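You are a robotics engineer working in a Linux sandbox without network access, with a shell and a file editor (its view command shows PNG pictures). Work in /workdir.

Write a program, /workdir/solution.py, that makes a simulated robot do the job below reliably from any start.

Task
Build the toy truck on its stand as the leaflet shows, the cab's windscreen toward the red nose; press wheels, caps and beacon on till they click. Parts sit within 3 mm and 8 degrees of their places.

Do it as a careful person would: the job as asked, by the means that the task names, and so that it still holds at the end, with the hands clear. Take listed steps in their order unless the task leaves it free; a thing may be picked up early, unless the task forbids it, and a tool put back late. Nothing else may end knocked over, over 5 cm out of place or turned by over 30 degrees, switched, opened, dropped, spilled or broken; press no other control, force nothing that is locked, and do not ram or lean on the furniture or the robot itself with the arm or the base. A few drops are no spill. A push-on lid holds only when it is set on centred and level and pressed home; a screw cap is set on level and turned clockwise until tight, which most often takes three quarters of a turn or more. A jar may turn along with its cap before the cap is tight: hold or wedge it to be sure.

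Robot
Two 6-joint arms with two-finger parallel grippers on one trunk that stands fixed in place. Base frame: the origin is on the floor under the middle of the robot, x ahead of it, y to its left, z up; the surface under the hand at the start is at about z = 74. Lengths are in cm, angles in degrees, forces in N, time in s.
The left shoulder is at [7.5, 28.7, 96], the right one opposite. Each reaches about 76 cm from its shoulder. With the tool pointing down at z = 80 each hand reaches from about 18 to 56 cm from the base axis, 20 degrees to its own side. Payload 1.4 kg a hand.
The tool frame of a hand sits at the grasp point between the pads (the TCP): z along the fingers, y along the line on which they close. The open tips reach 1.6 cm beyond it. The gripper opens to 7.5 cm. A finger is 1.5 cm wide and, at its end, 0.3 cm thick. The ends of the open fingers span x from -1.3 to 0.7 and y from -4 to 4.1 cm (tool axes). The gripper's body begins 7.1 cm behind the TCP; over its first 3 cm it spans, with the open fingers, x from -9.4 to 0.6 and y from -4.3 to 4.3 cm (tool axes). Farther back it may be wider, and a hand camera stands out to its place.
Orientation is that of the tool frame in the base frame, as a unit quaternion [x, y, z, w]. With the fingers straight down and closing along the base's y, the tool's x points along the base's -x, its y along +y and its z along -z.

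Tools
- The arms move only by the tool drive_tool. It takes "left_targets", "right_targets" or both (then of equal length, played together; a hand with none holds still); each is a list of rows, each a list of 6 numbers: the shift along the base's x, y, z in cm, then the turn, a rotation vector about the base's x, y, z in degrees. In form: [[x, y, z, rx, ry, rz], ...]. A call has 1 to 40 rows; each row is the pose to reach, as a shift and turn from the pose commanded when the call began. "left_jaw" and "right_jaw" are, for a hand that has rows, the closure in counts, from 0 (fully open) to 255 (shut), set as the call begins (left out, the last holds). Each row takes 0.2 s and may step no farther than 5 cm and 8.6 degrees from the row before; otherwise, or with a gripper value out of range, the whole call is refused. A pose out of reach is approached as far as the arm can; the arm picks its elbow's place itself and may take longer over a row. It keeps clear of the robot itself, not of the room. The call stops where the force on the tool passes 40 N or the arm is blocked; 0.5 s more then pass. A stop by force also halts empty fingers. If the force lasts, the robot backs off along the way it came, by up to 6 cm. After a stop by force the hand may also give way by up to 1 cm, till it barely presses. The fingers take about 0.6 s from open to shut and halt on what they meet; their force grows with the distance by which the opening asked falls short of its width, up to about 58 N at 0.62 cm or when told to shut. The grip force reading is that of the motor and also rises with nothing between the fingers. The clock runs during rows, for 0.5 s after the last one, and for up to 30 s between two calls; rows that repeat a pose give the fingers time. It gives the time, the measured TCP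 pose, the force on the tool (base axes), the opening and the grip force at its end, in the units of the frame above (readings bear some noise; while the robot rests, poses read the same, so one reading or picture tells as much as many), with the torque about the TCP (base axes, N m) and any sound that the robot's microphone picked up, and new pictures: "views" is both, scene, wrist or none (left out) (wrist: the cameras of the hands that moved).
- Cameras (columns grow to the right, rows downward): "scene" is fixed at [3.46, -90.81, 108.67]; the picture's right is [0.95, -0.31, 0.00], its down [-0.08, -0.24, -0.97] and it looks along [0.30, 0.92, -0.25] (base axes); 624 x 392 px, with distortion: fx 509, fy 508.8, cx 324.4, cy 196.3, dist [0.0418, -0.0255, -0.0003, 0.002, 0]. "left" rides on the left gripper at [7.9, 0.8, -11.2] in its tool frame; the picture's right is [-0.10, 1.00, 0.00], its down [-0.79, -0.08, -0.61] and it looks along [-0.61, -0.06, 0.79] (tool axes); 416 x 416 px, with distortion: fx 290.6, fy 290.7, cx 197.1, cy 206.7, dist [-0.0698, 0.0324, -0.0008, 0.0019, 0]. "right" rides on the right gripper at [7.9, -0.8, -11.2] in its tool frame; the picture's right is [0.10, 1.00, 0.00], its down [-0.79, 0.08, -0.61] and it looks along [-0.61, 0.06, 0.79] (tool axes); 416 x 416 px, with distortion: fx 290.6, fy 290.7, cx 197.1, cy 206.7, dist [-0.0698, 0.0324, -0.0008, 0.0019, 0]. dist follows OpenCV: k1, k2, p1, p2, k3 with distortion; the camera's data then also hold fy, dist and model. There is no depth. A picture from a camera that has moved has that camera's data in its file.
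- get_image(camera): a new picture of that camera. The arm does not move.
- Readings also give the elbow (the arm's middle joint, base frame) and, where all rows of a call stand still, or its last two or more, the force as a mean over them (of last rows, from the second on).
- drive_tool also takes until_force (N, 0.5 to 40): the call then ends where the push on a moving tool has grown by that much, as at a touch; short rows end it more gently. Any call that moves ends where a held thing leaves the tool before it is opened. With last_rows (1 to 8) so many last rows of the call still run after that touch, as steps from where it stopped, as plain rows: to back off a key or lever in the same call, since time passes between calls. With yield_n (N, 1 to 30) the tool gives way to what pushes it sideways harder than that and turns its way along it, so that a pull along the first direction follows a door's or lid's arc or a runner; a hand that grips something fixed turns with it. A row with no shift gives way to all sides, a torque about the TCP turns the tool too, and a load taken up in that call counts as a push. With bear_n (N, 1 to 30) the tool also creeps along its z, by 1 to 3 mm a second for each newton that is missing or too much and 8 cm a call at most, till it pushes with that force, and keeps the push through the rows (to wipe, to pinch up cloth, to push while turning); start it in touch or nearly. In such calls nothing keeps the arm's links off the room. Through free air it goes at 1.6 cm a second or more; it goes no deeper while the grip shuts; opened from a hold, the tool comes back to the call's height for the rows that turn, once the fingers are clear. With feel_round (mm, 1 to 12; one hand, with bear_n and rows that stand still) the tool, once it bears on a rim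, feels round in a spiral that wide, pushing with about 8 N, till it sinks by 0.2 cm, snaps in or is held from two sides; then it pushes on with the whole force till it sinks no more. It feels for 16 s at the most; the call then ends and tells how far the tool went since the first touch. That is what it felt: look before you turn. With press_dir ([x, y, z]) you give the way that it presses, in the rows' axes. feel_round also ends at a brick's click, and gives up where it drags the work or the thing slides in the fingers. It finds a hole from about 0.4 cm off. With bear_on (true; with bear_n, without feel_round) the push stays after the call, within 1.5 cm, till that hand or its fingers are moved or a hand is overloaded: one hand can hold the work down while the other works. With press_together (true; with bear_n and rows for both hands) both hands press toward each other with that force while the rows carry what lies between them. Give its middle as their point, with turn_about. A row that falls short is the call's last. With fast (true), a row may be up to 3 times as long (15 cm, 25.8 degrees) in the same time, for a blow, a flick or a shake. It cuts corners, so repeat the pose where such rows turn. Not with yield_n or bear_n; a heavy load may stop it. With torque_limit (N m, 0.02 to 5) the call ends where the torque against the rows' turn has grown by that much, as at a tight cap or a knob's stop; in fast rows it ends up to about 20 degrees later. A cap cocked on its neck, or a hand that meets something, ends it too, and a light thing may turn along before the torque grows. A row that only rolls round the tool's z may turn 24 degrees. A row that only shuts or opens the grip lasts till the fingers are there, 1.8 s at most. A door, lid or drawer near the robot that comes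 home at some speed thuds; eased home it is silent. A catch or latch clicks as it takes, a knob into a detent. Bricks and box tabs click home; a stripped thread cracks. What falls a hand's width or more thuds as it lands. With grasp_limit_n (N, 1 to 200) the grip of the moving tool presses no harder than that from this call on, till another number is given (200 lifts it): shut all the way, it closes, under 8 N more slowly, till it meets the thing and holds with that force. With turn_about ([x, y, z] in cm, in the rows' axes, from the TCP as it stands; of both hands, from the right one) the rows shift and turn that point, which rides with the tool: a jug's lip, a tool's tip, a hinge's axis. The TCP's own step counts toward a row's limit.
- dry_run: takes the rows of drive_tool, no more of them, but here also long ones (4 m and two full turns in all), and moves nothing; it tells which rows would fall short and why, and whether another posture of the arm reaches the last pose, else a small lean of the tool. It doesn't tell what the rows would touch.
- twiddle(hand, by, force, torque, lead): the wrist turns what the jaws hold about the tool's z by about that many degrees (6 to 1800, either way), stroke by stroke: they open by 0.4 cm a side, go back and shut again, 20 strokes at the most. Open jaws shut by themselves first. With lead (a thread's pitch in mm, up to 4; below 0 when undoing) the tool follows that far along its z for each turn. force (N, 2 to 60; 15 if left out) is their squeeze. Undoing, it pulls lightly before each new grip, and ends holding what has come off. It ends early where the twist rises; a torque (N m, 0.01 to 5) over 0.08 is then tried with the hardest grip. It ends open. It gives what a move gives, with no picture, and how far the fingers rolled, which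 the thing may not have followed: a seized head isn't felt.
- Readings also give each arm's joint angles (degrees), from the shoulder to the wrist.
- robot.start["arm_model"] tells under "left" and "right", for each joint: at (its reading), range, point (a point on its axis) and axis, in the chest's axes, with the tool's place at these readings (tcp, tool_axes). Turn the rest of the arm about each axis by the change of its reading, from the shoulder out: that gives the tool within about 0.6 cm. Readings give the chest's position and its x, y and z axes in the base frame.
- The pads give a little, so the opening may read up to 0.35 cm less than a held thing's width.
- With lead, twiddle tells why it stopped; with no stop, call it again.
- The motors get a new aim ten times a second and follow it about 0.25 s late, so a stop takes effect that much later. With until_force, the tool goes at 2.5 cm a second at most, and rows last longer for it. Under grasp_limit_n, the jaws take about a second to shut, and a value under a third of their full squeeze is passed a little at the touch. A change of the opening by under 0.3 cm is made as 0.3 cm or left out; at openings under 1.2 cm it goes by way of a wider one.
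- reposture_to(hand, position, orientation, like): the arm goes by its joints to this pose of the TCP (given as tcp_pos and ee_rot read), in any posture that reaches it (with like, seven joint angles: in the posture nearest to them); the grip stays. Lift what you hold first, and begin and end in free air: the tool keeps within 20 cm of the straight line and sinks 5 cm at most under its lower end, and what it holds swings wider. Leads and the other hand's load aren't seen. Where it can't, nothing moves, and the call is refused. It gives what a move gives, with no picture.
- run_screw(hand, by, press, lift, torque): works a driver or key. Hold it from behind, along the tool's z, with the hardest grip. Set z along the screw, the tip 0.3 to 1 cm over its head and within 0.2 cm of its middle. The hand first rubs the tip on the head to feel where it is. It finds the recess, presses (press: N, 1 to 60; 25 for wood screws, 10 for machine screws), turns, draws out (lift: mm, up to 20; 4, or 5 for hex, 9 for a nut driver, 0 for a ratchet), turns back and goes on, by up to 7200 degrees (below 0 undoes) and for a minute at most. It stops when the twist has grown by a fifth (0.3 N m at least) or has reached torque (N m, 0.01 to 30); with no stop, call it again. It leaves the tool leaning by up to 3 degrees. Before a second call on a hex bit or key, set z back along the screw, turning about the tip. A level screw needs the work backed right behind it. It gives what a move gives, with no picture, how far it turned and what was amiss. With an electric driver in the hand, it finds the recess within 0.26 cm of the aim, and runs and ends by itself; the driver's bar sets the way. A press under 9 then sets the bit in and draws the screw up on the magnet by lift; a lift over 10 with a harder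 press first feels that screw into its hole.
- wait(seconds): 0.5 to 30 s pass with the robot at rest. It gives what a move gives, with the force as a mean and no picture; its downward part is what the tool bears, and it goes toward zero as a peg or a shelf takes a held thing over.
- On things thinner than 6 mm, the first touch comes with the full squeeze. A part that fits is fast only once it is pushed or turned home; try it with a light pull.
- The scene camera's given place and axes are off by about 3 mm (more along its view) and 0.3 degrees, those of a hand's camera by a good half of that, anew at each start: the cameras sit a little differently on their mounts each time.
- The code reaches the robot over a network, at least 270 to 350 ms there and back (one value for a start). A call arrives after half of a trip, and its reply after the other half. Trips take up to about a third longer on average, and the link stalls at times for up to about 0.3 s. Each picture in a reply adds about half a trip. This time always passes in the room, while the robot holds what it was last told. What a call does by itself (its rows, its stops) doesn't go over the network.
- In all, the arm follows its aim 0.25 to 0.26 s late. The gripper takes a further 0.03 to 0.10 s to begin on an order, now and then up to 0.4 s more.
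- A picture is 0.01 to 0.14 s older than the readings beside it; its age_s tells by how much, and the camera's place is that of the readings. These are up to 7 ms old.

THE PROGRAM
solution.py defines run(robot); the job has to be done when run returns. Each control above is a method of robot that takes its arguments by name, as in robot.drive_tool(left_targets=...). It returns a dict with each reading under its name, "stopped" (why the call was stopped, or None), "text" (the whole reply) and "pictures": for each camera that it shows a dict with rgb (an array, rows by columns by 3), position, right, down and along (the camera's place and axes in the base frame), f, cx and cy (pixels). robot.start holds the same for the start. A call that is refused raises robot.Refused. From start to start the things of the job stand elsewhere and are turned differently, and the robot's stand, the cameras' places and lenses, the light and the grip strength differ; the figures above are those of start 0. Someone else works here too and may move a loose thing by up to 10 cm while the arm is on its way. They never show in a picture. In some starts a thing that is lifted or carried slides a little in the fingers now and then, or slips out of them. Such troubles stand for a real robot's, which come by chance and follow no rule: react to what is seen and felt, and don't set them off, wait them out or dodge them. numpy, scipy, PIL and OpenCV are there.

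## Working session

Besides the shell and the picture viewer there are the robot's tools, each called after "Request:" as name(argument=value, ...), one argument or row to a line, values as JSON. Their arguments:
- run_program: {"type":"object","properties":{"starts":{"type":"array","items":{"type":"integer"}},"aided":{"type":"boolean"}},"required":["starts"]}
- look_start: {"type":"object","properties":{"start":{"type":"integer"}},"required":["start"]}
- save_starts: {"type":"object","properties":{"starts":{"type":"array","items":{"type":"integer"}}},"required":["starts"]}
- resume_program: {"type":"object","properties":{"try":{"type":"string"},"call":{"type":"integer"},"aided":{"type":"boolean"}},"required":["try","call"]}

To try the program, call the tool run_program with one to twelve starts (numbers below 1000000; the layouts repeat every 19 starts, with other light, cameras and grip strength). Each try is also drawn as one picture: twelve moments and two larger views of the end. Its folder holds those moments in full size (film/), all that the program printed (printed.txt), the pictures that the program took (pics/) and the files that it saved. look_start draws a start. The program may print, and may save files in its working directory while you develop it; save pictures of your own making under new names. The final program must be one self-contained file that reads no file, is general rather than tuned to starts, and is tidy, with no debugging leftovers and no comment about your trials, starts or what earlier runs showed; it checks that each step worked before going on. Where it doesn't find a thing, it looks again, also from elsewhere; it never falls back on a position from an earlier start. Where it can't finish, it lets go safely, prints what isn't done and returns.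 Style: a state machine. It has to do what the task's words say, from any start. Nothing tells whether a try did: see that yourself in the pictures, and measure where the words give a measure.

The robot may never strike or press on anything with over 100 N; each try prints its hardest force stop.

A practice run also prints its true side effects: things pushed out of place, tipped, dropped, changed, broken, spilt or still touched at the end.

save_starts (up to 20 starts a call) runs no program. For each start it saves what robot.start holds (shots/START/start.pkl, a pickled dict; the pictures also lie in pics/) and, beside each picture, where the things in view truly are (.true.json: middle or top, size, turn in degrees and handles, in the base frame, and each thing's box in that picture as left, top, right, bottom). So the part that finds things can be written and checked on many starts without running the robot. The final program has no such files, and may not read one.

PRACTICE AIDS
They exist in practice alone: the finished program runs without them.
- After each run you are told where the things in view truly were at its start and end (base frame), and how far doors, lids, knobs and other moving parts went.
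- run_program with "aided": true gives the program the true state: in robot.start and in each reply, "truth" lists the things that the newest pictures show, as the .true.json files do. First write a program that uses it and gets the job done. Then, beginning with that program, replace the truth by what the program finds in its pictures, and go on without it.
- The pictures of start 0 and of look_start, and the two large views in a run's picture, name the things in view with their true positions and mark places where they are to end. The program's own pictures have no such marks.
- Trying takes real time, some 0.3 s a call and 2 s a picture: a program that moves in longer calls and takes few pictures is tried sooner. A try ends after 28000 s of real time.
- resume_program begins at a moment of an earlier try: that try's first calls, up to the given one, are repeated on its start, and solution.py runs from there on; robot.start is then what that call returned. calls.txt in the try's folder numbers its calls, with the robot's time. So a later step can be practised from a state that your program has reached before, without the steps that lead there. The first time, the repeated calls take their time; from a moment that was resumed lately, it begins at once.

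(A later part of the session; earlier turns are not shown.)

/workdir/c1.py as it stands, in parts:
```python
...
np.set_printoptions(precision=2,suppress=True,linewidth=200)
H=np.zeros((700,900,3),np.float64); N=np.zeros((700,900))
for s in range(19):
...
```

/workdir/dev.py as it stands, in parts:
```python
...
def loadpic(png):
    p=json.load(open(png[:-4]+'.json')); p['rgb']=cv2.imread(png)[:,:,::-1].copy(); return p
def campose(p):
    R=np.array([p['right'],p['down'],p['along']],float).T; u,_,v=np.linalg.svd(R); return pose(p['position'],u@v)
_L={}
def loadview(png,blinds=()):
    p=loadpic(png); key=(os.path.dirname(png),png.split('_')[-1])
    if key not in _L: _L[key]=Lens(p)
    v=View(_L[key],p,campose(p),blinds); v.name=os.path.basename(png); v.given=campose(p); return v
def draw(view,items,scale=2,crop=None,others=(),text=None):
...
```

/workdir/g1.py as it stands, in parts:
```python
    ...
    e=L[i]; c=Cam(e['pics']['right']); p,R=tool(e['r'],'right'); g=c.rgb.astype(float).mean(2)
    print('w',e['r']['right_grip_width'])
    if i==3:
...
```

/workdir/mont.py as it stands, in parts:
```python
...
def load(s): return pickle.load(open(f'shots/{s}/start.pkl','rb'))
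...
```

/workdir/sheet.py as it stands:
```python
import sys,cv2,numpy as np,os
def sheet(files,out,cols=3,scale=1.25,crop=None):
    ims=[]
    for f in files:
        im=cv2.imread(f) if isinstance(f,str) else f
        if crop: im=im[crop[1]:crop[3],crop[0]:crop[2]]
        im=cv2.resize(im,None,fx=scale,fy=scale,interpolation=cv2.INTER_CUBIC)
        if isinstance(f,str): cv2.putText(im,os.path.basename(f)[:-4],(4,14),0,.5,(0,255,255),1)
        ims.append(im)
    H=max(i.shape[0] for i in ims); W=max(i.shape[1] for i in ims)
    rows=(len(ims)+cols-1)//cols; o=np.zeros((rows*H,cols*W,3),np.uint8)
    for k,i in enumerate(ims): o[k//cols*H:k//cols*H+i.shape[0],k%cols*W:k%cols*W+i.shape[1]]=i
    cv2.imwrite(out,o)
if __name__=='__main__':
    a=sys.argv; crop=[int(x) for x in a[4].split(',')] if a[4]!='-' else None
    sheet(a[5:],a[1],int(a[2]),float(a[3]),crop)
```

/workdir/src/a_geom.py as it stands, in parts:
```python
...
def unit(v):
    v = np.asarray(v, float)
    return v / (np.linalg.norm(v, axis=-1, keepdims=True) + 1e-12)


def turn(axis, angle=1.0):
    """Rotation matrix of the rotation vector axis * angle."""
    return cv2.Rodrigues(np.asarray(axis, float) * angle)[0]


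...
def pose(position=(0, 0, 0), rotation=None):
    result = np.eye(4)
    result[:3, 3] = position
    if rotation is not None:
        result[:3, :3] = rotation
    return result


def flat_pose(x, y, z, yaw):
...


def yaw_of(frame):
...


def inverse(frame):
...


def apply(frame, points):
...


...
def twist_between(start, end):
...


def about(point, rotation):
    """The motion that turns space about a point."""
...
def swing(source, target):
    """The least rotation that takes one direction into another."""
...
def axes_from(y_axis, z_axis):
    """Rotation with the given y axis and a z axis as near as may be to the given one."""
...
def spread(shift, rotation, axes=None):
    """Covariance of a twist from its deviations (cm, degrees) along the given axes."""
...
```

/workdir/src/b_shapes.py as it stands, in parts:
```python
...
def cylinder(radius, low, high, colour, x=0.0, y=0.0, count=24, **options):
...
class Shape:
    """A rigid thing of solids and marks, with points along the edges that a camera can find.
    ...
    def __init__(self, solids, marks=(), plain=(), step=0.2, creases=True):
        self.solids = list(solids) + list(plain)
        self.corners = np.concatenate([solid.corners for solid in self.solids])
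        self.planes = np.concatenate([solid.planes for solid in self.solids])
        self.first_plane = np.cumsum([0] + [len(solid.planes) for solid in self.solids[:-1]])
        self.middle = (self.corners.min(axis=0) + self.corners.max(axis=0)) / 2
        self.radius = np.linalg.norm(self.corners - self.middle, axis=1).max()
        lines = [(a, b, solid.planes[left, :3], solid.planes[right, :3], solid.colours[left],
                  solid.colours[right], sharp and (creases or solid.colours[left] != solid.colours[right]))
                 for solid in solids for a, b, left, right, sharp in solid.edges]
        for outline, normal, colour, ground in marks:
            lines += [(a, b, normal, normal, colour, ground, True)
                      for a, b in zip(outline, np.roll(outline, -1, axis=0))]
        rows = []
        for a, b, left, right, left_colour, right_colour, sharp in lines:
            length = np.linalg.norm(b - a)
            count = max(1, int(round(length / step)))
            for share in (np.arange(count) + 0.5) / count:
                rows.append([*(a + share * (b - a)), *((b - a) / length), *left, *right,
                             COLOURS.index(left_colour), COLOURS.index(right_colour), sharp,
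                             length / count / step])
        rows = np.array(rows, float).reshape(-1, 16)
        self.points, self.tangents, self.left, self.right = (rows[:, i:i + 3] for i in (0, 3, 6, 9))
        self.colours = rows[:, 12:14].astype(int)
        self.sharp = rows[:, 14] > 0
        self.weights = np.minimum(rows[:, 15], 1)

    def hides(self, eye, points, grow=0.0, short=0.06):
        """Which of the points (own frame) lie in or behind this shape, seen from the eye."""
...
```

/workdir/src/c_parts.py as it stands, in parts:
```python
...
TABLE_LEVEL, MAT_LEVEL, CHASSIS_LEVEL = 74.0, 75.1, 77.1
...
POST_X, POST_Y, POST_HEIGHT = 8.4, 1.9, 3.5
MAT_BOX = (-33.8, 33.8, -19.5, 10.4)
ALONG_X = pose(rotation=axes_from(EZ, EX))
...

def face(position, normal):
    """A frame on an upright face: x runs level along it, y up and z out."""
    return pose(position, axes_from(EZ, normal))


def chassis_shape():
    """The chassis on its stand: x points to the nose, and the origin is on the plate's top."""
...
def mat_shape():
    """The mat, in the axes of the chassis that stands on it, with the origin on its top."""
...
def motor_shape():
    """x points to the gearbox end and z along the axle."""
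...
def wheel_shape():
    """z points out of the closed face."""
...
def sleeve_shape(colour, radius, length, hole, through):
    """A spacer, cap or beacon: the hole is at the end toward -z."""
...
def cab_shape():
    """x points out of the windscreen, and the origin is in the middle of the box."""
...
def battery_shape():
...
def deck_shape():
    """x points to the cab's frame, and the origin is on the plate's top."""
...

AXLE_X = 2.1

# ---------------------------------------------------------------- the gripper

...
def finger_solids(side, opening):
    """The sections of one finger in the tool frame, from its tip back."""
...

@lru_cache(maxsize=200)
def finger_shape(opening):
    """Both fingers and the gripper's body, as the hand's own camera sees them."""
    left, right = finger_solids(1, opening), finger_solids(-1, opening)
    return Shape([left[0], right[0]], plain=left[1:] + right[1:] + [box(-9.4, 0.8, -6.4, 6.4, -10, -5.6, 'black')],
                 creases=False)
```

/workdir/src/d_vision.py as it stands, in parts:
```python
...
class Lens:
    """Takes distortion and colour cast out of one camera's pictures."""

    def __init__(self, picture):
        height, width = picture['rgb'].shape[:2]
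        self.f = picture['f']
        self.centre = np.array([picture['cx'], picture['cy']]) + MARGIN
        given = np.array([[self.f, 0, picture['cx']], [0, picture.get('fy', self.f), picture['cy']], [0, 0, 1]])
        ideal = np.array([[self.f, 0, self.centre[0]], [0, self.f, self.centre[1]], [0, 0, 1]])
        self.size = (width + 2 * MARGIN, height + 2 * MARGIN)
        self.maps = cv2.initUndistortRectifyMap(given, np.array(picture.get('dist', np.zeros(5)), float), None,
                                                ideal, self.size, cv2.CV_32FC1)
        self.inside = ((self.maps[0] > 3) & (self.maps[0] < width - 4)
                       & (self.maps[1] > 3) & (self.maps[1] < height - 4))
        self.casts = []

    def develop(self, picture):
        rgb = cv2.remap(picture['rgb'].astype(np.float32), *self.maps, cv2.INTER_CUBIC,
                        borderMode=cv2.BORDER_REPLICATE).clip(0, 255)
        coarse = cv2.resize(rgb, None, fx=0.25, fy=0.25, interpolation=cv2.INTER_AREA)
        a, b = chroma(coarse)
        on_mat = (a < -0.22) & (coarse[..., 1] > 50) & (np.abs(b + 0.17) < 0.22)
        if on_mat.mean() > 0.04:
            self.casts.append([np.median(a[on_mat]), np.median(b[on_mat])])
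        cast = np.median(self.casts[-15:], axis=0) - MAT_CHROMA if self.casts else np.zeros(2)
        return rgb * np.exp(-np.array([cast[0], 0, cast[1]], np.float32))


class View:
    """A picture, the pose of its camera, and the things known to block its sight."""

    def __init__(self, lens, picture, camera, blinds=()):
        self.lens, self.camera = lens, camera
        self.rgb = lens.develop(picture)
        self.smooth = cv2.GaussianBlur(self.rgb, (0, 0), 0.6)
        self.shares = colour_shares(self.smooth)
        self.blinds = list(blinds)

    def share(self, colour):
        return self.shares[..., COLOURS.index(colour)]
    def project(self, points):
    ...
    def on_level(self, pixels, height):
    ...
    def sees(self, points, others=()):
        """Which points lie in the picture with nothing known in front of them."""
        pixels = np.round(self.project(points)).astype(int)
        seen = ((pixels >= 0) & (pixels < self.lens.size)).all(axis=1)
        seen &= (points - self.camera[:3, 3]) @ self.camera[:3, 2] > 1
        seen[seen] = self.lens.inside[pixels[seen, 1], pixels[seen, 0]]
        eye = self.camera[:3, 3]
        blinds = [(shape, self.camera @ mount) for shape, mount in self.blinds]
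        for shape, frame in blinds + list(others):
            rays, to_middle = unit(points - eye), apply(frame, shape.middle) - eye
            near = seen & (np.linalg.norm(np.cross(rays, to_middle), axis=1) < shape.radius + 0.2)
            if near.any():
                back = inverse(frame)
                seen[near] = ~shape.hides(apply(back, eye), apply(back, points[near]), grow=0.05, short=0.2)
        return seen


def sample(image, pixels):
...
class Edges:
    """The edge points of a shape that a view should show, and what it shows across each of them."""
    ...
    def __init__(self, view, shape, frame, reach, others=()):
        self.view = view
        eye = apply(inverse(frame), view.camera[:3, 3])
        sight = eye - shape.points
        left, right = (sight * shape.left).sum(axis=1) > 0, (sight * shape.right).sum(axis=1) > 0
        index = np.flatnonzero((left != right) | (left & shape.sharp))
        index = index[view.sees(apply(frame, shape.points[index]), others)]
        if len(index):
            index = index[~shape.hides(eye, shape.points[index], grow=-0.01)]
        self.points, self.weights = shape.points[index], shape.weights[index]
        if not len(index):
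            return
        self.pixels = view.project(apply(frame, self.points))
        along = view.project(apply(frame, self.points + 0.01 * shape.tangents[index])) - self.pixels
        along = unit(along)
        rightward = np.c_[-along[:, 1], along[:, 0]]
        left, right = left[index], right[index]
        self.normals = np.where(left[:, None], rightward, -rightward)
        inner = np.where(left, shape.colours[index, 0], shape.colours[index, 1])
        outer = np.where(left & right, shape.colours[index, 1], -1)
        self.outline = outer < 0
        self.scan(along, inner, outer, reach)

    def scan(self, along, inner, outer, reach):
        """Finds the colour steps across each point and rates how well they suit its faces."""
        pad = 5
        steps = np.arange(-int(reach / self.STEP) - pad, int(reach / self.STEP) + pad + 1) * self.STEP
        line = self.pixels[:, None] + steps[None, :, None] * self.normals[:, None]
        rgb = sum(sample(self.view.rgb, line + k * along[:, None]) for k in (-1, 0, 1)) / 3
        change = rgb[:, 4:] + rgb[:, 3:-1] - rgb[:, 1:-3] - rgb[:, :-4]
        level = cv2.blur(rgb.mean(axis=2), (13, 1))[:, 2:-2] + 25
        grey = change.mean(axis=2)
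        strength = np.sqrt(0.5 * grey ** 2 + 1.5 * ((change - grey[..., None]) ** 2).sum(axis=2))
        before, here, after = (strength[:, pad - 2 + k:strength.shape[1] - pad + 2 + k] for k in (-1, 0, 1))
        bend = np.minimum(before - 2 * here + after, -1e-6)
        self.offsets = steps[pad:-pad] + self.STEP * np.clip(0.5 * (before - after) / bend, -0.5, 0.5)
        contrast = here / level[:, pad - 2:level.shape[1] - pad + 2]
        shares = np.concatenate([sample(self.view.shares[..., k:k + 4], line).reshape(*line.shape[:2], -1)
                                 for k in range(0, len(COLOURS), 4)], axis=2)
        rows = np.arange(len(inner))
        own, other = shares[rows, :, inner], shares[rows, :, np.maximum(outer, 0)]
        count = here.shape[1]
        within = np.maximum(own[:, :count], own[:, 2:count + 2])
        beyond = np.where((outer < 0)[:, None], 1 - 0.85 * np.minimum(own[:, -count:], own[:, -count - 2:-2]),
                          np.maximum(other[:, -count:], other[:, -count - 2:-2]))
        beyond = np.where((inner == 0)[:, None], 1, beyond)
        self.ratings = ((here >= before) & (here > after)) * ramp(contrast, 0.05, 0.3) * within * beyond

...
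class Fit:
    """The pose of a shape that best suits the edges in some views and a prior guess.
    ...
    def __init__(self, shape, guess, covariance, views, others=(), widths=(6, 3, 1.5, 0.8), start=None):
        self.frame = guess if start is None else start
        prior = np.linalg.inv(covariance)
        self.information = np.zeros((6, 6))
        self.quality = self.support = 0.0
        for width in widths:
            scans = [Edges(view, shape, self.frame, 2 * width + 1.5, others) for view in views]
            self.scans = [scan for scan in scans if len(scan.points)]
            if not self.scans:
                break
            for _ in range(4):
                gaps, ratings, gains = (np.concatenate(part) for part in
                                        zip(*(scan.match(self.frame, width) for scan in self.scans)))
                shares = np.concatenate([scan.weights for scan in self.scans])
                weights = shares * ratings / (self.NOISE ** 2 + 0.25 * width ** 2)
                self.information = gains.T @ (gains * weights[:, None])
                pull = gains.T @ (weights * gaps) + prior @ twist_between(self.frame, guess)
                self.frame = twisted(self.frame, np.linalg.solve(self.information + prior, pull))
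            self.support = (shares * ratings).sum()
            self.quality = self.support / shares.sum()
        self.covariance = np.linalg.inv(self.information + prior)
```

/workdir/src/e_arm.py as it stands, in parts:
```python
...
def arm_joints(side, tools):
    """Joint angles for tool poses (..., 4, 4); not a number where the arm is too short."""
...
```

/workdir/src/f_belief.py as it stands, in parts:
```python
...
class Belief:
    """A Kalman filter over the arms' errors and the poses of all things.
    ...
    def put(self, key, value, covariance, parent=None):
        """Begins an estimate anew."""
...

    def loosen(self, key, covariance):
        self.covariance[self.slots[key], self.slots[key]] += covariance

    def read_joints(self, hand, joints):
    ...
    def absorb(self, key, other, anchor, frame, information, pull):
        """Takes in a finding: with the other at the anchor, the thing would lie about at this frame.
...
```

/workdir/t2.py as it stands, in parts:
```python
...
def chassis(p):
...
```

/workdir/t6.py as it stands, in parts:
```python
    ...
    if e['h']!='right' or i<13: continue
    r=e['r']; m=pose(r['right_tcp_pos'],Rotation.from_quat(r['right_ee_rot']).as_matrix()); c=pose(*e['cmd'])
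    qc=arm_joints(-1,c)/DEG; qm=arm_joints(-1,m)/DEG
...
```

```bash
cd /workdir; python3 - <<'E'
s=open('src/d_vision.py').read()
s=s.replace('''    """A picture, the pose of its camera, and the things known to block its sight."""

    def __init__(self, lens, picture, camera, blinds=()):''','''    """A picture and the pose of its camera."""

    def __init__(self, lens, picture, camera):''')
s=s.replace("        self.blinds = list(blinds)\n","")
s=s.replace('''        blinds = [(shape, self.camera @ mount) for shape, mount in self.blinds]
        for shape, frame in blinds + list(others):
            rays, to_middle = unit(points - eye), apply(frame, shape.middle) - eye
            near = seen & (np.linalg.norm(np.cross(rays, to_middle), axis=1) < shape.radius + 0.2)
''','''        rays = unit(points - eye)
        for shape, frame in others:
            to_middle = apply(frame, shape.middle) - eye
            near = seen & (to_middle @ to_middle - (rays @ to_middle) ** 2 < (shape.radius + 0.2) ** 2)
''')
s=s.replace('''        self.outline = outer < 0
        self.scan(along, inner, outer, reach)

    def scan(self, along, inner, outer, reach):
        """Finds the colour steps across each point and rates how well they suit its faces."""
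        pad = 5
''','''        self.along, self.inner, self.outer = along, inner, outer
        if reach:
            self.scan(reach)

    def best_shifts(self, radius, count=1):
        """The shifts (px) of all points together at which the colours beside them suit best."""
        chosen = np.flatnonzero((self.inner != self.outer) & (self.inner > 0) & (self.outer != 0))
        chosen = chosen[::max(1, len(chosen) // 250)]
        if not len(chosen):
            return np.zeros((1, 2))
        steps = np.arange(-int(radius / 2), int(radius / 2) + 1) * 2
        shifts = np.stack(np.meshgrid(steps, steps), axis=-1).reshape(-1, 2)
        shares = []
        for side in (-2.5, 2.5):
            pixels = np.round(self.pixels[chosen] + side * self.normals[chosen]).astype(int) + shifts[:, None]
            pixels = pixels.clip(0, np.array(self.view.lens.size) - 1)
            shares.append(self.view.shares[pixels[..., 1], pixels[..., 0], self.inner[chosen]])
        scores = (shares[0] * (1 - shares[1])) @ self.weights[chosen] * (1 - 0.1 * (shifts ** 2).sum(axis=1) / radius ** 2)
        best = []
        for _ in range(count):
            best.append(shifts[scores.argmax()])
            scores[np.linalg.norm(shifts - best[-1], axis=1) < 7] = -1
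        return np.array(best)

    def scan(self, reach):
        """Finds the colour steps across each point and rates how well they suit its faces."""
        along, inner, outer = self.along, self.inner, self.outer
        pad = 5
''')
s=s.replace('''        self.quality = self.support = 0.0
''','''        self.quality = self.support = self.expected = 0.0
''')
s=s.replace('''            self.support = (shares * ratings).sum()
            self.quality = self.support / shares.sum()
        self.covariance = np.linalg.inv(self.information + prior)
''','''            self.support, self.expected = (shares * ratings).sum(), shares.sum()
            self.quality = self.support / self.expected
        self.covariance = np.linalg.inv(self.information + prior)
        change = twist_between(guess, self.frame)
        self.pull = prior @ change
        self.surprise = change @ self.pull
''')
open('src/d_vision.py','w').write(s)
s=open('src/c_parts.py').read()
s=s.replace('''AXLE_X = 2.1

''','''class Kind:
    """A sort of part: its shape, the colour it is found by, and the ways it can rest on a level."""

    def __init__(self, name, count, shape, colour, rests, anchor=(0, 0, 0), spun=False, period=360):
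        self.name, self.count, self.shape, self.colour = name, count, shape, colour
        self.anchor, self.spun = np.array(anchor, float), spun
        self.rests = []
        for rotation in rests:
            upright = spun and abs(rotation[2, 2]) > 0.99
            yaws = [0.0] if upright else np.arange(0, period, 20) * DEG
            self.rests.append((rotation, -(shape.corners @ rotation[2]).min(), yaws))

    def __repr__(self):
        return self.name


def rolled(*degrees):
    return [turn(EX, angle * DEG) for angle in degrees]


def pitched(*degrees):
    return [turn(EY, angle * DEG) for angle in degrees]


CHASSIS = Kind('chassis', 1, chassis_shape(), 'wood', rolled(0), anchor=(-0.8, 0, -0.2))
MAT = Kind('mat', 1, mat_shape(), 'mat', [])
DECK = Kind('deck', 1, deck_shape(), 'orange', rolled(0), anchor=(4.6, 0, 0.3))
MOTOR = Kind('motor', 4, motor_shape(), 'yellow', rolled(0, 90, -90, 140, -140) + pitched(90, -90), anchor=(1.3, 0, 0))
WHEEL = Kind('wheel', 4, wheel_shape(), 'red', rolled(0, 180, 90), spun=True)
SPACER = Kind('spacer', 4, sleeve_shape('blue', 0.65, 2.3, 0.29, True), 'blue', rolled(0, 90), spun=True, period=180)
CAP = Kind('cap', 4, sleeve_shape('white', 0.65, 1.4, 0.25, False), 'white', rolled(0, 180, 90), spun=True)
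BEACON = Kind('beacon', 1, sleeve_shape('green', 0.8, 1.8, 0.25, False), 'green', rolled(0, 180, 90), spun=True)
CAB = Kind('cab', 1, cab_shape(), 'orange', rolled(0, 90, -90) + pitched(90, -90))
BATTERY = Kind('battery', 1, battery_shape(), 'black', rolled(0, 180, 90, -90) + pitched(90), period=180)
LOOSE_KINDS = [MOTOR, WHEEL, CAB, SPACER, BEACON, CAP, BATTERY]

''')
s=s.replace("MAT_BOX =","AXLE_X = 2.1\nMAT_BOX =")
s+='''

@lru_cache(maxsize=200)
def hand_shape(side, opening):
    """The room that a hand takes up, with its wrist and camera."""
    body = [box(-9.4, 0.8, -6.4, 6.4, -8.2, -5.6, 'black'), box(-8.0, -0.8, -4.4, 4.4, -11.0, -8.2, 'black'),
            cylinder(3.1, -19.5, -11.0, 'black', -4.4, count=8),
            box(-2.0, 7.0, -1.0, 1.0, -14.0, -12.0, 'black'),
            box(6.8, 10.4, 0.8 * side - 1.8, 0.8 * side + 1.8, -14.2, -10.4, 'black')]
    return Shape(finger_solids(1, opening) + finger_solids(-1, opening) + body, step=0.4)
'''
open('src/c_parts.py','w').write(s)
s=open('dev.py').read()
s=s.replace("def loadview(png,blinds=()):","def loadview(png):").replace("campose(p),blinds)","campose(p))")
open('dev.py','w').write(s)
E
cat > src/g_scene.py <<'E'

# ---------------------------------------------------------------- what lies where

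DECK_LEVEL = 76.5


def camera_pose(picture):
    left, _, right = np.linalg.svd(np.array([picture['right'], picture['down'], picture['along']], float).T)
    return pose(picture['position'], left @ right)


def read_pose(reading, hand):
    return pose(reading[hand + '_tcp_pos'], Rotation.from_quat(reading[hand + '_ee_rot']).as_matrix())


class Thing:
    """One part in the room. It is lost when pictures no longer show it where it was."""

    def __init__(self, kind):
        self.kind, self.shape = kind, kind.shape
        self.sightings = self.misses = 0
        self.quality = 0.0
        self.fitted = False

    def __repr__(self):
        return self.kind.name


class Scene:
    """Follows the arms and all things through the pictures of the hand cameras."""

    GOOD = 0.4

    def __init__(self, start):
        self.belief = Belief()
        self.things, self.lenses, self.mounts, self.openings = [], {}, {}, {}
        self.chassis = self.mat = None
        self.read(start)
        for hand in SIDES:
            picture = start['pictures'][hand]
            self.lenses[hand] = Lens(picture)
            self.mounts[hand] = inverse(read_pose(start, hand)) @ camera_pose(picture)
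            self.belief.put((hand, 'camera'), self.mounts[hand],
                            spread([0.15, 0.15, 0.25], 0.2, self.mounts[hand][:3, :3]), hand)

    def read(self, reading):
        for hand, side in SIDES.items():
            self.belief.read_joints(hand, arm_joints(side, read_pose(reading, hand)))
            self.openings[hand] = reading[hand + '_grip_width']

    def frame(self, key):
        return self.belief.frame(key)

    def holder(self, thing):
        parent = self.belief.parents[thing]
        return parent if parent in SIDES else None

    def of_kind(self, kind):
        return [thing for thing in self.things if thing.kind is kind]

    def add(self, kind, frame, covariance, parent=None):
        thing = Thing(kind)
        self.things.append(thing)
        self.belief.put(thing, frame, covariance, parent)
        return thing

    def forget(self, thing):
        self.things.remove(thing)
        self.belief.drop(thing)

    def blockers(self, hand, without=None):
        """What may stand between this hand's camera and a thing."""
        result = [(thing.shape, self.frame(thing)) for thing in self.things if thing is not without]
        for other, side in SIDES.items():
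            opening = round(self.openings[other], 1)
            if other != hand:
                result.append((hand_shape(side, opening), self.frame(other)))
            elif without != hand:
                result.append((finger_shape(opening), self.frame(hand)))
        return result

    def observe(self, hand, picture):
        """Takes in a picture: corrects the camera's pose and the poses of the things in it."""
        tool = camera_pose(picture) @ inverse(self.mounts[hand])
        self.belief.read_joints(hand, arm_joints(SIDES[hand], tool))
        view = View(self.lenses[hand], picture, self.frame((hand, 'camera')))
        view.hand, view.fits = hand, {}
        for thing in sorted(self.things, key=lambda thing: -thing.shape.radius):
            self.track(view, thing)
        return view

    def track(self, view, thing):
        guess = self.frame(thing)
        if thing is not self.mat and not self.in_sight(view, guess, thing.shape):
            return
        if thing not in (self.chassis, self.mat):
            self.belief.loosen(thing, spread(0.01, 0.1))
        doubt = self.belief.doubt(thing, (view.hand, 'camera'))
        fit = self.search(view, thing.shape, guess, doubt, self.blockers(view.hand, thing))
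        view.fits[thing] = fit
        if fit.quality > self.GOOD and fit.support > 8 and fit.surprise < 40:
            self.accept(view, thing, fit)
        elif fit.expected > 25:
            thing.misses += 1

    @staticmethod
    def in_sight(view, frame, shape):
        middle = apply(frame, shape.middle)
        depth = (middle - view.camera[:3, 3]) @ view.camera[:3, 2]
        if not 3 < depth < 30 + 8 * shape.radius:
            return False
        pixel, reach = view.project(middle), view.lens.f * shape.radius / depth
        return (pixel > -reach).all() and (pixel < np.array(view.lens.size) + reach).all()

    @staticmethod
    def search(view, shape, guess, doubt, others):
        """Fits a shape, searching as widely as the doubt about it asks."""
        distance = np.linalg.norm(apply(guess, shape.middle) - view.camera[:3, 3])
        across = view.camera[:3, :2]
        blur = np.sqrt(np.trace(across.T @ doubt[:3, :3] @ across) / 2) * view.lens.f / distance
        doubt = doubt + spread(0.01, 0.05)
        starts = [guess]
        if blur > 1.5:
            edges = Edges(view, shape, guess, 0, others)
            if len(edges.points):
                shifts = edges.best_shifts(min(3 * blur + 2, 60), 3 if blur > 5 else 1)
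                eye = view.camera[:3, 3]
                middle = edges.pixels.mean(axis=0)
                starts = [about(eye, swing(view.rays(middle), view.rays(middle + shift))) @ guess for shift in shifts]
        widths = (6, 4, 2.5, 1.5, 0.9) if blur > 5 else (3, 1.5, 0.9)
        fits = [Fit(shape, guess, doubt, [view], others, widths, start) for start in starts]
        return max(fits, key=lambda fit: fit.support)

    def accept(self, view, key, fit):
        """Puts a fit into the filter, trusting it no further than shapes and lenses allow."""
        offset = fit.frame[:3, 3] - view.camera[:3, 3]
        distance = np.linalg.norm(offset)
        floor = spread(np.array([0.0004, 0.0004, 0.002]) * distance, 0.08, axes_from(view.camera[:3, 1], offset)
                       if abs(unit(offset) @ view.camera[:3, 1]) < 0.01 else swing(EZ, unit(offset)))
        damping = np.linalg.inv(np.eye(6) + fit.information @ floor)
        self.belief.absorb(key, (view.hand, 'camera'), view.camera, fit.frame, damping @ fit.information,
                           damping @ fit.pull)
        view.camera = self.frame((view.hand, 'camera'))
        if key not in SIDES:
            key.sightings, key.misses, key.quality = key.sightings + 1, 0, fit.quality

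    def check_fingers(self, view):
        """Learns how the camera sits on its hand from where it shows the fingertips."""
        shape = finger_shape(round(self.openings[view.hand], 2))
        doubt = self.belief.doubt(view.hand, (view.hand, 'camera'))
        fit = Fit(shape, self.frame(view.hand), doubt, [view], widths=(6, 3, 1.5, 0.9))
        if fit.quality > 0.5:
            self.accept(view, view.hand, fit)
        return fit

    def blobs(self, view, colour, others):
        """Middle and area of each patch of a colour that no known thing accounts for."""
        mask = (view.share(colour) > 0.5).astype(np.uint8) * view.lens.inside
        for shape, frame in others:
            for solid in shape.solids:
                corners = apply(frame, solid.corners)
                if ((corners - view.camera[:3, 3]) @ view.camera[:3, 2]).max() > 1:
                    hull = cv2.convexHull(np.round(view.project(corners)).clip(-2000, 2000).astype(np.int32))
                    cv2.fillConvexPoly(mask, hull, 0)
                    cv2.polylines(mask, [hull], True, 0, 5)
        mask = cv2.morphologyEx(mask, cv2.MORPH_CLOSE, np.ones((3, 3), np.uint8))
        mask = cv2.morphologyEx(mask, cv2.MORPH_OPEN, np.ones((3, 3), np.uint8))
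        _, _, stats, middles = cv2.connectedComponentsWithStats(mask)
        return [(middle, area) for middle, area in zip(middles[1:], stats[1:, cv2.CC_STAT_AREA]) if area > 15]

    def find_chassis(self, view):
        """Finds the chassis on its stand in a picture from above."""
        others = self.blockers(view.hand)
        blobs = sorted(self.blobs(view, 'red', others), key=lambda blob: -blob[1])[:12]
        wood = cv2.blur(view.share('wood'), (5, 5))
        grid = np.array([[x, y, 0] for x in np.linspace(-9, 7, 12) for y in np.linspace(-3.5, 3.5, 6)])
        ring = np.array([[x, y, -2] for x in np.linspace(-9, 9, 12) for y in (-6.5, 6.5)])
        rated = []
        for pixel, _ in blobs:
            nose = view.on_level(pixel, CHASSIS_LEVEL)
            for yaw in np.arange(0, 360, 6) * DEG:
                for across in (-3.3, 0, 3.3):
                    frame = flat_pose(*nose, yaw) @ pose((-8.5, across, 0))
                    inside, around = (view.project(apply(frame, points))[None] for points in (grid, ring))
                    rated.append((sample(wood, inside).mean() * sample(view.share('mat'), around).mean(), frame))
        fits = []
        for _, guess in sorted(rated, key=lambda item: -item[0])[:4]:
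            fits.append(self.search(view, CHASSIS.shape, guess, spread([1, 1, 2], 4), others))
        best = max(fits, key=lambda fit: fit.support, default=None)
        if best is None or best.quality < 0.35 or best.expected < 200:
            return False
        level = flat_pose(*best.frame[:2, 3], CHASSIS_LEVEL, yaw_of(best.frame))
        self.chassis = self.add(CHASSIS, level, spread([10, 10, 0.001], [0.001, 0.001, 20]))
        self.chassis.fitted = True
        doubt = self.belief.doubt(self.chassis, (view.hand, 'camera'))
        self.accept(view, self.chassis, Fit(CHASSIS.shape, level, doubt, [view], others, (1.5, 0.9), best.frame))
        self.mat = self.add(MAT, pose((0, 0, MAT_LEVEL - CHASSIS_LEVEL)), spread([1, 1, 0.03], [0.02, 0.02, 1]),
                            self.chassis)
        self.mat.fitted = True
        self.track(view, self.mat)
        return True
E
python3 - <<'E'
s=open('/workdir/src/g_scene.py').read()
s=s.replace('''axes_from(view.camera[:3, 1], offset)
                       if abs(unit(offset) @ view.camera[:3, 1]) < 0.01 else swing(EZ, unit(offset)))''','swing(EZ, unit(offset)))')
open('/workdir/src/g_scene.py','w').write(s)
s=open('/workdir/src/f_belief.py').read()
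s=s.replace('''    def loosen(self''','''    def drop(self, key):
        slot = self.slots.pop(key)
        self.covariance = np.delete(np.delete(self.covariance, slot, axis=0), slot, axis=1)
        for name, other in self.slots.items():
            if other.start > slot.start:
                self.slots[name] = slice(other.start - 6, other.stop - 6)
        del self.values[key], self.parents[key]

    def loosen(self''')
open('/workdir/src/f_belief.py','w').write(s)
E
cat > t7.py <<'E'
from dev import *
import time
st=pickle.load(open('shots/0/start.pkl','rb'))
sc=Scene(st); d='runs/004_start0/pics/'
files=[f for f in sorted(glob.glob(d+'0*_[lr]*.png')) if 0<int(os.path.basename(f)[:3])<=76]
files=[d+'022_right.png']+files
ims=[]
for f in files:
    h='left' if 'left' in f else 'right'; t0=time.time()
    o='left' if h=='right' else 'right'; sc.belief.read_joints(o,np.array([-30,10,90,80,90,0])*DEG)
    v=sc.observe(h,loadpic(f)); v.name=os.path.basename(f)
    if sc.chassis is None: print('found',sc.find_chassis(v))
    ff=sc.check_fingers(v)
    print(v.name,'%.2f'%(time.time()-t0),{str(k):(round(x.quality,2),int(x.support),round(x.surprise,1)) for k,x in v.fits.items()},'fing %.2f'%ff.quality)
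print(sc.frame(sc.chassis),sc.belief.values[sc.mat])
for h in SIDES: 
    e=sc.belief.values[h]; print(e[:3],e[3:]/DEG,twist_between(sc.mounts[h],sc.belief.values[(h,'camera')])/np.r_[1,1,1,DEG,DEG,DEG])
pickle.dump({k:v for k,v in sc.belief.values.items() if k in SIDES or isinstance(k,tuple)},open('cal0.pkl','wb'))
E
python3 t7.py 2>&1 | sed 's/np.float64//g'
```

```text
found False
022_right.png 2.13 {} fing 0.42
found False
002_right.png 2.04 {} fing 0.38
found False
004_right.png 1.89 {} fing 0.51
found False
005_right.png 1.85 {} fing 0.46
found False
006_right.png 2.06 {} fing 0.38
found False
008_right.png 2.16 {} fing 0.37
found False
009_right.png 1.73 {} fing 0.48
found False
010_right.png 1.80 {} fing 0.52
found False
012_right.png 1.87 {} fing 0.41
found False
013_right.png 2.12 {} fing 0.40
found False
014_right.png 2.09 {} fing 0.52
found False
016_right.png 2.19 {} fing 0.49
found False
017_right.png 2.04 {} fing 0.53
found False
019_right.png 1.89 {} fing 0.45
found False
020_right.png 2.02 {} fing 0.43
found False
022_right.png 1.81 {} fing 0.42
found False
023_right.png 1.02 {} fing 0.56
found False
024_right.png 1.01 {} fing 0.37
found False
026_right.png 1.05 {} fing 0.28
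found True
030_left.png 2.07 {'mat': ((0.75), 28, (0.0))} fing 0.47
032_left.png 0.18 {'mat': ((0.95), 35, (0.2)), 'chassis': ((0.36), 483, (0.5))} fing 0.52
033_left.png 0.18 {'mat': ((0.75), 33, (0.9)), 'chassis': ((0.35), 562, (2.7))} fing 0.47
034_left.png 0.16 {'mat': ((0.97), 23, (1.4)), 'chassis': ((0.37), 544, (3.6))} fing 0.49
036_left.png 0.15 {'mat': ((0.71), 52, (0.9)), 'chassis': ((0.36), 484, (8.9))} fing 0.49
037_left.png 0.16 {'mat': ((0.62), 57, (0.7)), 'chassis': ((0.31), 408, (5.9))} fing 0.55
038_left.png 0.15 {'mat': ((0.93), 48, (0.2)), 'chassis': ((0.32), 467, (5.0))} fing 0.52
040_left.png 0.15 {'mat': ((0.96), 43, (1.0)), 'chassis': ((0.35), 569, (2.7))} fing 0.55
041_left.png 0.13 {'mat': ((0.9), 26, (0.7)), 'chassis': ((0.36), 203, (2.3))} fing 0.56
042_left.png 0.14 {'mat': ((0.86), 24, (1.7)), 'chassis': ((0.35), 322, (6.1))} fing 0.61
044_left.png 0.13 {'mat': ((0.79), 66, (2.0)), 'chassis': ((0.34), 351, (9.4))} fing 0.55
047_left.png 0.09 {'mat': ((0.93), 18, (2.1))} fing 0.35
048_left.png 0.09 {'mat': ((0.85), 38, (1.3))} fing 0.37
049_left.png 0.10 {'mat': ((0.74), 25, (2.7)), 'chassis': (0.0, 0, (0.0))} fing 0.54
051_left.png 0.16 {'mat': ((0.66), 82, (5.9)), 'chassis': ((0.3), 421, (6.2))} fing 0.53
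052_left.png 0.12 {'mat': ((0.95), 5, (0.0)), 'chassis': ((0.34), 92, (1.6))} fing 0.47
054_left.png 0.13 {'mat': ((0.47), 15, (0.8)), 'chassis': ((0.32), 158, (2.0))} fing 0.41
055_left.png 0.12 {'mat': ((0.71), 11, (0.5)), 'chassis': ((0.38), 53, (11.0))} fing 0.51
057_left.png 0.16 {'mat': ((0.5), 43, (0.5)), 'chassis': ((0.31), 420, (8.1))} fing 0.48
060_right.png 0.10 {'mat': ((0.73), 23, (0.1))} fing 0.33
061_right.png 0.11 {'mat': ((0.81), 31, (2.0)), 'chassis': (0.0, 0, (0.0))} fing 0.52
063_right.png 0.13 {'mat': ((0.58), 66, (0.7)), 'chassis': ((0.31), 97, (0.3))} fing 0.40
064_right.png 0.12 {'mat': (0.0, 0, (0.0)), 'chassis': ((0.33), 177, (2.0))} fing 0.45
065_right.png 0.12 {'mat': ((0.83), 12, (0.1)), 'chassis': ((0.33), 51, (3.8))} fing 0.43
067_right.png 0.16 {'mat': ((0.55), 37, (0.2)), 'chassis': ((0.32), 388, (7.4))} fing 0.42
068_right.png 0.10 {'mat': ((0.68), 21, (0.4)), 'chassis': ((0.36), 17, (2.2))} fing 0.48
069_right.png 0.12 {'mat': ((0.93), 8, (0.1)), 'chassis': ((0.67), 22, (0.4))} fing 0.46
071_right.png 0.14 {'mat': ((0.5), 43, (0.7)), 'chassis': ((0.32), 332, (1.3))} fing 0.41
072_right.png 0.10 {'mat': ((0.9), 22, (0.0)), 'chassis': (0.0, 0, (4.7))} fing 0.41
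073_right.png 0.09 {'mat': ((0.87), 19, (0.3)), 'chassis': (0.0, 0, (0.0))} fing 0.29
075_right.png 0.08 {'mat': ((0.9), 20, (0.0)), 'chassis': (0.0, 0, (0.0))} fing 0.31
076_right.png 0.14 {'mat': ((0.0), 0, (0.0)), 'chassis': ((0.05), 39, (5.3))} fing 0.42
[[ 0.004  1.     0.    44.212]
 [-1.     0.004  0.    -3.302]
 [ 0.    -0.     1.    77.1  ]
 [ 0.     0.     0.     1.   ]] [[ 1.     0.     0.     0.063]
 [-0.     1.    -0.    -0.053]
 [-0.     0.     1.    -1.993]
 [ 0.     0.     0.     1.   ]]
[0.778 0.139 0.242] [ 0.111 -0.908  0.017 -0.962  0.467 -1.123 -0.355 -1.929  0.04   0.     0.013  0.176  0.359  0.676  0.     0.001 -0.001  0.     0.003 -0.006 -0.   ] [-0.164  0.066 -0.048 -0.148 -0.038 -0.007]
[-0.798 -0.143 -0.164] [-0.016 -0.086 -0.016  0.071 -0.494 -0.608 -4.223 -1.214 -1.837  0.     0.032  0.032  0.198 -0.132  0.    -0.    -0.    -0.001 -0.001  0.     0.001] [-0.154  0.16   0.327 -0.07   0.249 -0.037]
```

```bash
cd /workdir; python3 - <<'E'
s=open('src/b_shapes.py').read()
s=s.replace('''        for outline, normal, colour, ground in marks:
            lines +=''','''        solid_lines = len(lines)
        for outline, normal, colour, ground in marks:
            lines +=''')
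s=s.replace('''        for a, b, left, right, left_colour, right_colour, sharp in lines:
''','''        for index, (a, b, left, right, left_colour, right_colour, sharp) in enumerate(lines):
''')
s=s.replace('''                             length / count / step])
        rows = np.array(rows, float).reshape(-1, 16)
        self.points, self.tangents, self.left, self.right = (rows[:, i:i + 3] for i in (0, 3, 6, 9))
        self.colours = rows[:, 12:14].astype(int)
        self.sharp = rows[:, 14] > 0
        self.weights = np.minimum(rows[:, 15], 1)
''','''                             length / count / step, index >= solid_lines])
        rows = self.without_seams(np.array(rows, float).reshape(-1, 17))
        self.points, self.tangents, self.left, self.right = (rows[:, i:i + 3] for i in (0, 3, 6, 9))
        self.colours = rows[:, 12:14].astype(int)
        self.sharp = rows[:, 14] > 0
        self.weights = np.minimum(rows[:, 15], 1)
        self.telling = rows[:, 16] > 0

    def without_seams(self, rows):
        """Drops edge points that are buried or lie in a flush joint; a half buried edge becomes a flat line."""
        points, tangents, marked = rows[:, :3], rows[:, 3:6], rows[:, 16] > 0
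        bare, flush = [], []
        for normals, sense in ((rows[:, 6:9], 1), (rows[:, 9:12], -1)):
            inward = 0.03 * sense * np.cross(normals, tangents)
            bare.append(self.distance(points + inward + 0.01 * normals) > 0)
            flush.append((self.distance(points - inward - 0.01 * normals) < 0)
                         & (self.distance(points - inward + 0.01 * normals) > 0))
        seam = ((bare[0] & flush[0]) | (bare[1] & flush[1])) & (bare[0] != bare[1])
        only_left, only_right = bare[0] & ~bare[1] & ~marked, bare[1] & ~bare[0] & ~marked
        rows[only_left, 9:12], rows[only_left, 13] = rows[only_left, 6:9], 0
        rows[only_right, 6:9], rows[only_right, 12] = rows[only_right, 9:12], 0
        return rows[(bare[0] | bare[1]) & (marked | ~seam)]
''')
open('src/b_shapes.py','w').write(s)
s=open('src/d_vision.py').read()
s=s.replace('''        self.along, self.inner, self.outer = along, inner, outer
''','''        beside = view.rays(self.pixels + 1.5 * self.normals) @ frame[:3, :3]
        before_own = outer < 0
        before_own[before_own] = shape.hides(eye, eye + 200 * beside[before_own])
        outer[before_own] = 0
        self.telling = np.where((outer < 0) & (inner > 0) | shape.telling[index], 1.0, 0.1) * self.weights
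        self.along, self.inner, self.outer = along, inner, outer
''')
s=s.replace('''            self.support, self.expected = (shares * ratings).sum(), shares.sum()
''','''            telling = np.concatenate([scan.telling for scan in self.scans])
            self.support, self.expected = (telling * ratings).sum(), telling.sum()
''')
s=s.replace("        beyond = np.where((inner == 0)[:, None], 1, beyond)\n","        beyond = np.where(((inner == 0) & (outer < 0))[:, None], 1, beyond)\n")
s=s.replace("chosen = np.flatnonzero((self.inner != self.outer) & (self.inner > 0) & (self.outer != 0))","chosen = np.flatnonzero((self.inner > 0) & (self.telling > 0.5 * self.weights))")
open('src/d_vision.py','w').write(s)
s=open('src/g_scene.py').read()
s=s.replace("best.expected < 200","best.expected < 120")
open('src/g_scene.py','w').write(s)
s=open('t7.py').read()
s=s.replace("    print(v.name,","    if v.name[:3] in ('002','005','013','026','037','051'): ims.append(draw(v,[(t.shape,sc.frame(t)) for t in sc.things]+[(finger_shape(7.51),sc.frame(h))],1.5))\n    print(v.name,")
s+="\nsheet(ims,'v/a.png',3,1)\n"
open('t7.py','w').write(s)
E
python3 t7.py 2>&1 | sed 's/np.float64//g' | tr -d '()'
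```

```text
found True
022_right.png 2.11 {'mat': 0.8, 53, 0.4} fing 0.42
002_right.png 0.56 {'mat': 0.89, 42, 16.8, 'chassis': 0.54, 239, 9.6} fing 0.39
004_right.png 0.16 {'mat': 0.02, 0, 0.5, 'chassis': 0.06, 28, 26.4} fing 0.51
005_right.png 0.17 {'mat': 0.77, 31, 22.9, 'chassis': 0.48, 132, 7.7} fing 0.45
006_right.png 0.14 {'mat': 0.82, 34, 3.8, 'chassis': 0.59, 271, 3.5} fing 0.39
008_right.png 0.15 {'mat': 0.69, 28, 2.6, 'chassis': 0.6, 232, 11.0} fing 0.36
009_right.png 0.13 {'mat': 0.86, 40, 1.0, 'chassis': 0.5, 175, 2.7} fing 0.48
010_right.png 0.15 {'mat': 0.84, 22, 11.8, 'chassis': 0.59, 286, 8.8} fing 0.52
012_right.png 0.13 {'mat': 0.71, 54, 2.4, 'chassis': 0.62, 237, 9.3} fing 0.40
013_right.png 0.17 {'mat': 0.52, 50, 0.5, 'chassis': 0.52, 238, 2.7} fing 0.37
014_right.png 0.14 {'mat': 0.8, 28, 3.0, 'chassis': 0.55, 222, 2.7} fing 0.48
016_right.png 0.12 {'mat': 0.68, 38, 1.4, 'chassis': 0.55, 202, 2.1} fing 0.47
017_right.png 0.13 {'mat': 0.95, 30, 16.2, 'chassis': 0.49, 214, 10.2} fing 0.49
019_right.png 0.13 {'mat': 0.96, 35, 1.6, 'chassis': 0.58, 224, 3.2} fing 0.39
020_right.png 0.14 {'mat': 0.9, 49, 0.8, 'chassis': 0.54, 258, 0.9} fing 0.40
022_right.png 0.14 {'mat': 0.8, 54, 0.3, 'chassis': 0.55, 226, 2.1} fing 0.40
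023_right.png 0.12 {'mat': 0.68, 20, 0.3, 'chassis': 0.56, 75, 0.4} fing 0.53
024_right.png 0.11 {'mat': 0.73, 23, 2.5, 'chassis': 0.56, 91, 2.0} fing 0.35
026_right.png 0.14 {'mat': 0.57, 46, 8.1, 'chassis': 0.54, 120, 1.3} fing 0.27
030_left.png 0.60 {'mat': 0.74, 27, 0.0, 'chassis': 0.67, 264, 0.7} fing 0.47
032_left.png 0.21 {'mat': 0.95, 35, 0.1, 'chassis': 0.62, 232, 0.6} fing 0.52
033_left.png 0.17 {'mat': 0.77, 33, 1.7, 'chassis': 0.55, 266, 4.4} fing 0.47
034_left.png 0.17 {'mat': 0.96, 22, 1.6, 'chassis': 0.65, 294, 2.4} fing 0.49
036_left.png 0.16 {'mat': 0.69, 51, 1.4, 'chassis': 0.66, 272, 8.7} fing 0.49
037_left.png 0.22 {'mat': 0.6, 56, 1.1, 'chassis': 0.58, 239, 0.5} fing 0.53
038_left.png 0.17 {'mat': 0.92, 47, 0.1, 'chassis': 0.63, 253, 3.7} fing 0.50
040_left.png 0.16 {'mat': 0.95, 44, 0.4, 'chassis': 0.61, 284, 3.0} fing 0.54
041_left.png 0.13 {'mat': 0.88, 26, 0.7, 'chassis': 0.66, 79, 0.4} fing 0.56
042_left.png 0.14 {'mat': 0.84, 24, 2.0, 'chassis': 0.63, 164, 4.1} fing 0.59
044_left.png 0.14 {'mat': 0.79, 65, 1.9, 'chassis': 0.56, 177, 2.2} fing 0.53
047_left.png 0.09 {'mat': 0.92, 19, 1.9} fing 0.32
048_left.png 0.09 {'mat': 0.86, 40, 1.1} fing 0.36
049_left.png 0.09 {'mat': 0.75, 26, 1.6, 'chassis': 0.0, 0, 0.0} fing 0.51
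051_left.png 0.20 {'mat': 0.66, 82, 1.6, 'chassis': 0.43, 196, 0.5} fing 0.51
052_left.png 0.12 {'mat': 0.99, 4, 0.1, 'chassis': 0.57, 34, 1.1} fing 0.45
054_left.png 0.13 {'mat': 0.49, 16, 0.9, 'chassis': 0.56, 43, 3.1} fing 0.41
055_left.png 0.12 {'mat': 0.72, 11, 0.4, 'chassis': 0.49, 23, 3.5} fing 0.48
057_left.png 0.16 {'mat': 0.49, 43, 0.1, 'chassis': 0.45, 188, 0.8} fing 0.47
060_right.png 0.11 {'mat': 0.69, 22, 8.8} fing 0.31
061_right.png 0.10 {'mat': 0.8, 32, 1.1, 'chassis': 0.0, 0, 0.0} fing 0.50
063_right.png 0.14 {'mat': 0.58, 66, 0.3, 'chassis': 0.5, 65, 2.1} fing 0.39
064_right.png 0.15 {'mat': 0.99, 0, 0.0, 'chassis': 0.54, 92, 2.1} fing 0.42
065_right.png 0.13 {'mat': 0.71, 10, 0.7, 'chassis': 0.47, 39, 5.6} fing 0.39
067_right.png 0.18 {'mat': 0.51, 35, 2.2, 'chassis': 0.41, 177, 2.3} fing 0.40
068_right.png 0.12 {'mat': 0.61, 20, 6.3, 'chassis': 0.4, 17, 1.8} fing 0.44
069_right.png 0.13 {'mat': 0.96, 7, 0.2, 'chassis': 0.72, 21, 3.1} fing 0.41
071_right.png 0.16 {'mat': 0.5, 44, 0.1, 'chassis': 0.45, 172, 0.9} fing 0.38
072_right.png 0.12 {'mat': 0.87, 21, 0.5, 'chassis': 0.0, 0, 0.0} fing 0.39
073_right.png 0.11 {'mat': 0.87, 19, 0.7, 'chassis': 0.0, 0, 0.0} fing 0.28
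075_right.png 0.11 {'mat': 0.89, 20, 0.1, 'chassis': 0.0, 0, 0.0} fing 0.29
076_right.png 0.17 {'mat': 0.0, 0, 0.0, 'chassis': 0.02, 5, 6.6} fing 0.40
[[-0.002  1.     0.    43.808]
 [-1.    -0.002  0.    -3.768]
 [ 0.    -0.     1.    77.1  ]
 [ 0.     0.     0.     1.   ]] [[ 1.     0.     0.    -0.061]
 [-0.     1.    -0.     0.056]
 [-0.     0.     1.    -2.025]
 [ 0.     0.     0.     1.   ]]
[0.877 0.186 0.483] [ 0.147 -0.969 -0.028 -0.326  0.714 -0.62  -0.697 -1.888  0.337  0.     0.014  0.125  0.515  1.292  0.    -0.003 -0.002  0.     0.002  0.002 -0.   ] [-0.076  0.066 -0.011 -0.14  -0.4   -0.03 ]
[-0.905 -0.252  0.824] [ 0.096 -0.432 -0.008 -0.415  1.674 -1.308 -5.532 -1.332 -2.182  0.    -0.15   0.47   0.211  1.311  0.    -0.001 -0.    -0.001 -0.001 -0.001  0.004] [-0.066  0.179  0.33  -0.006 -0.036 -0.002]
```

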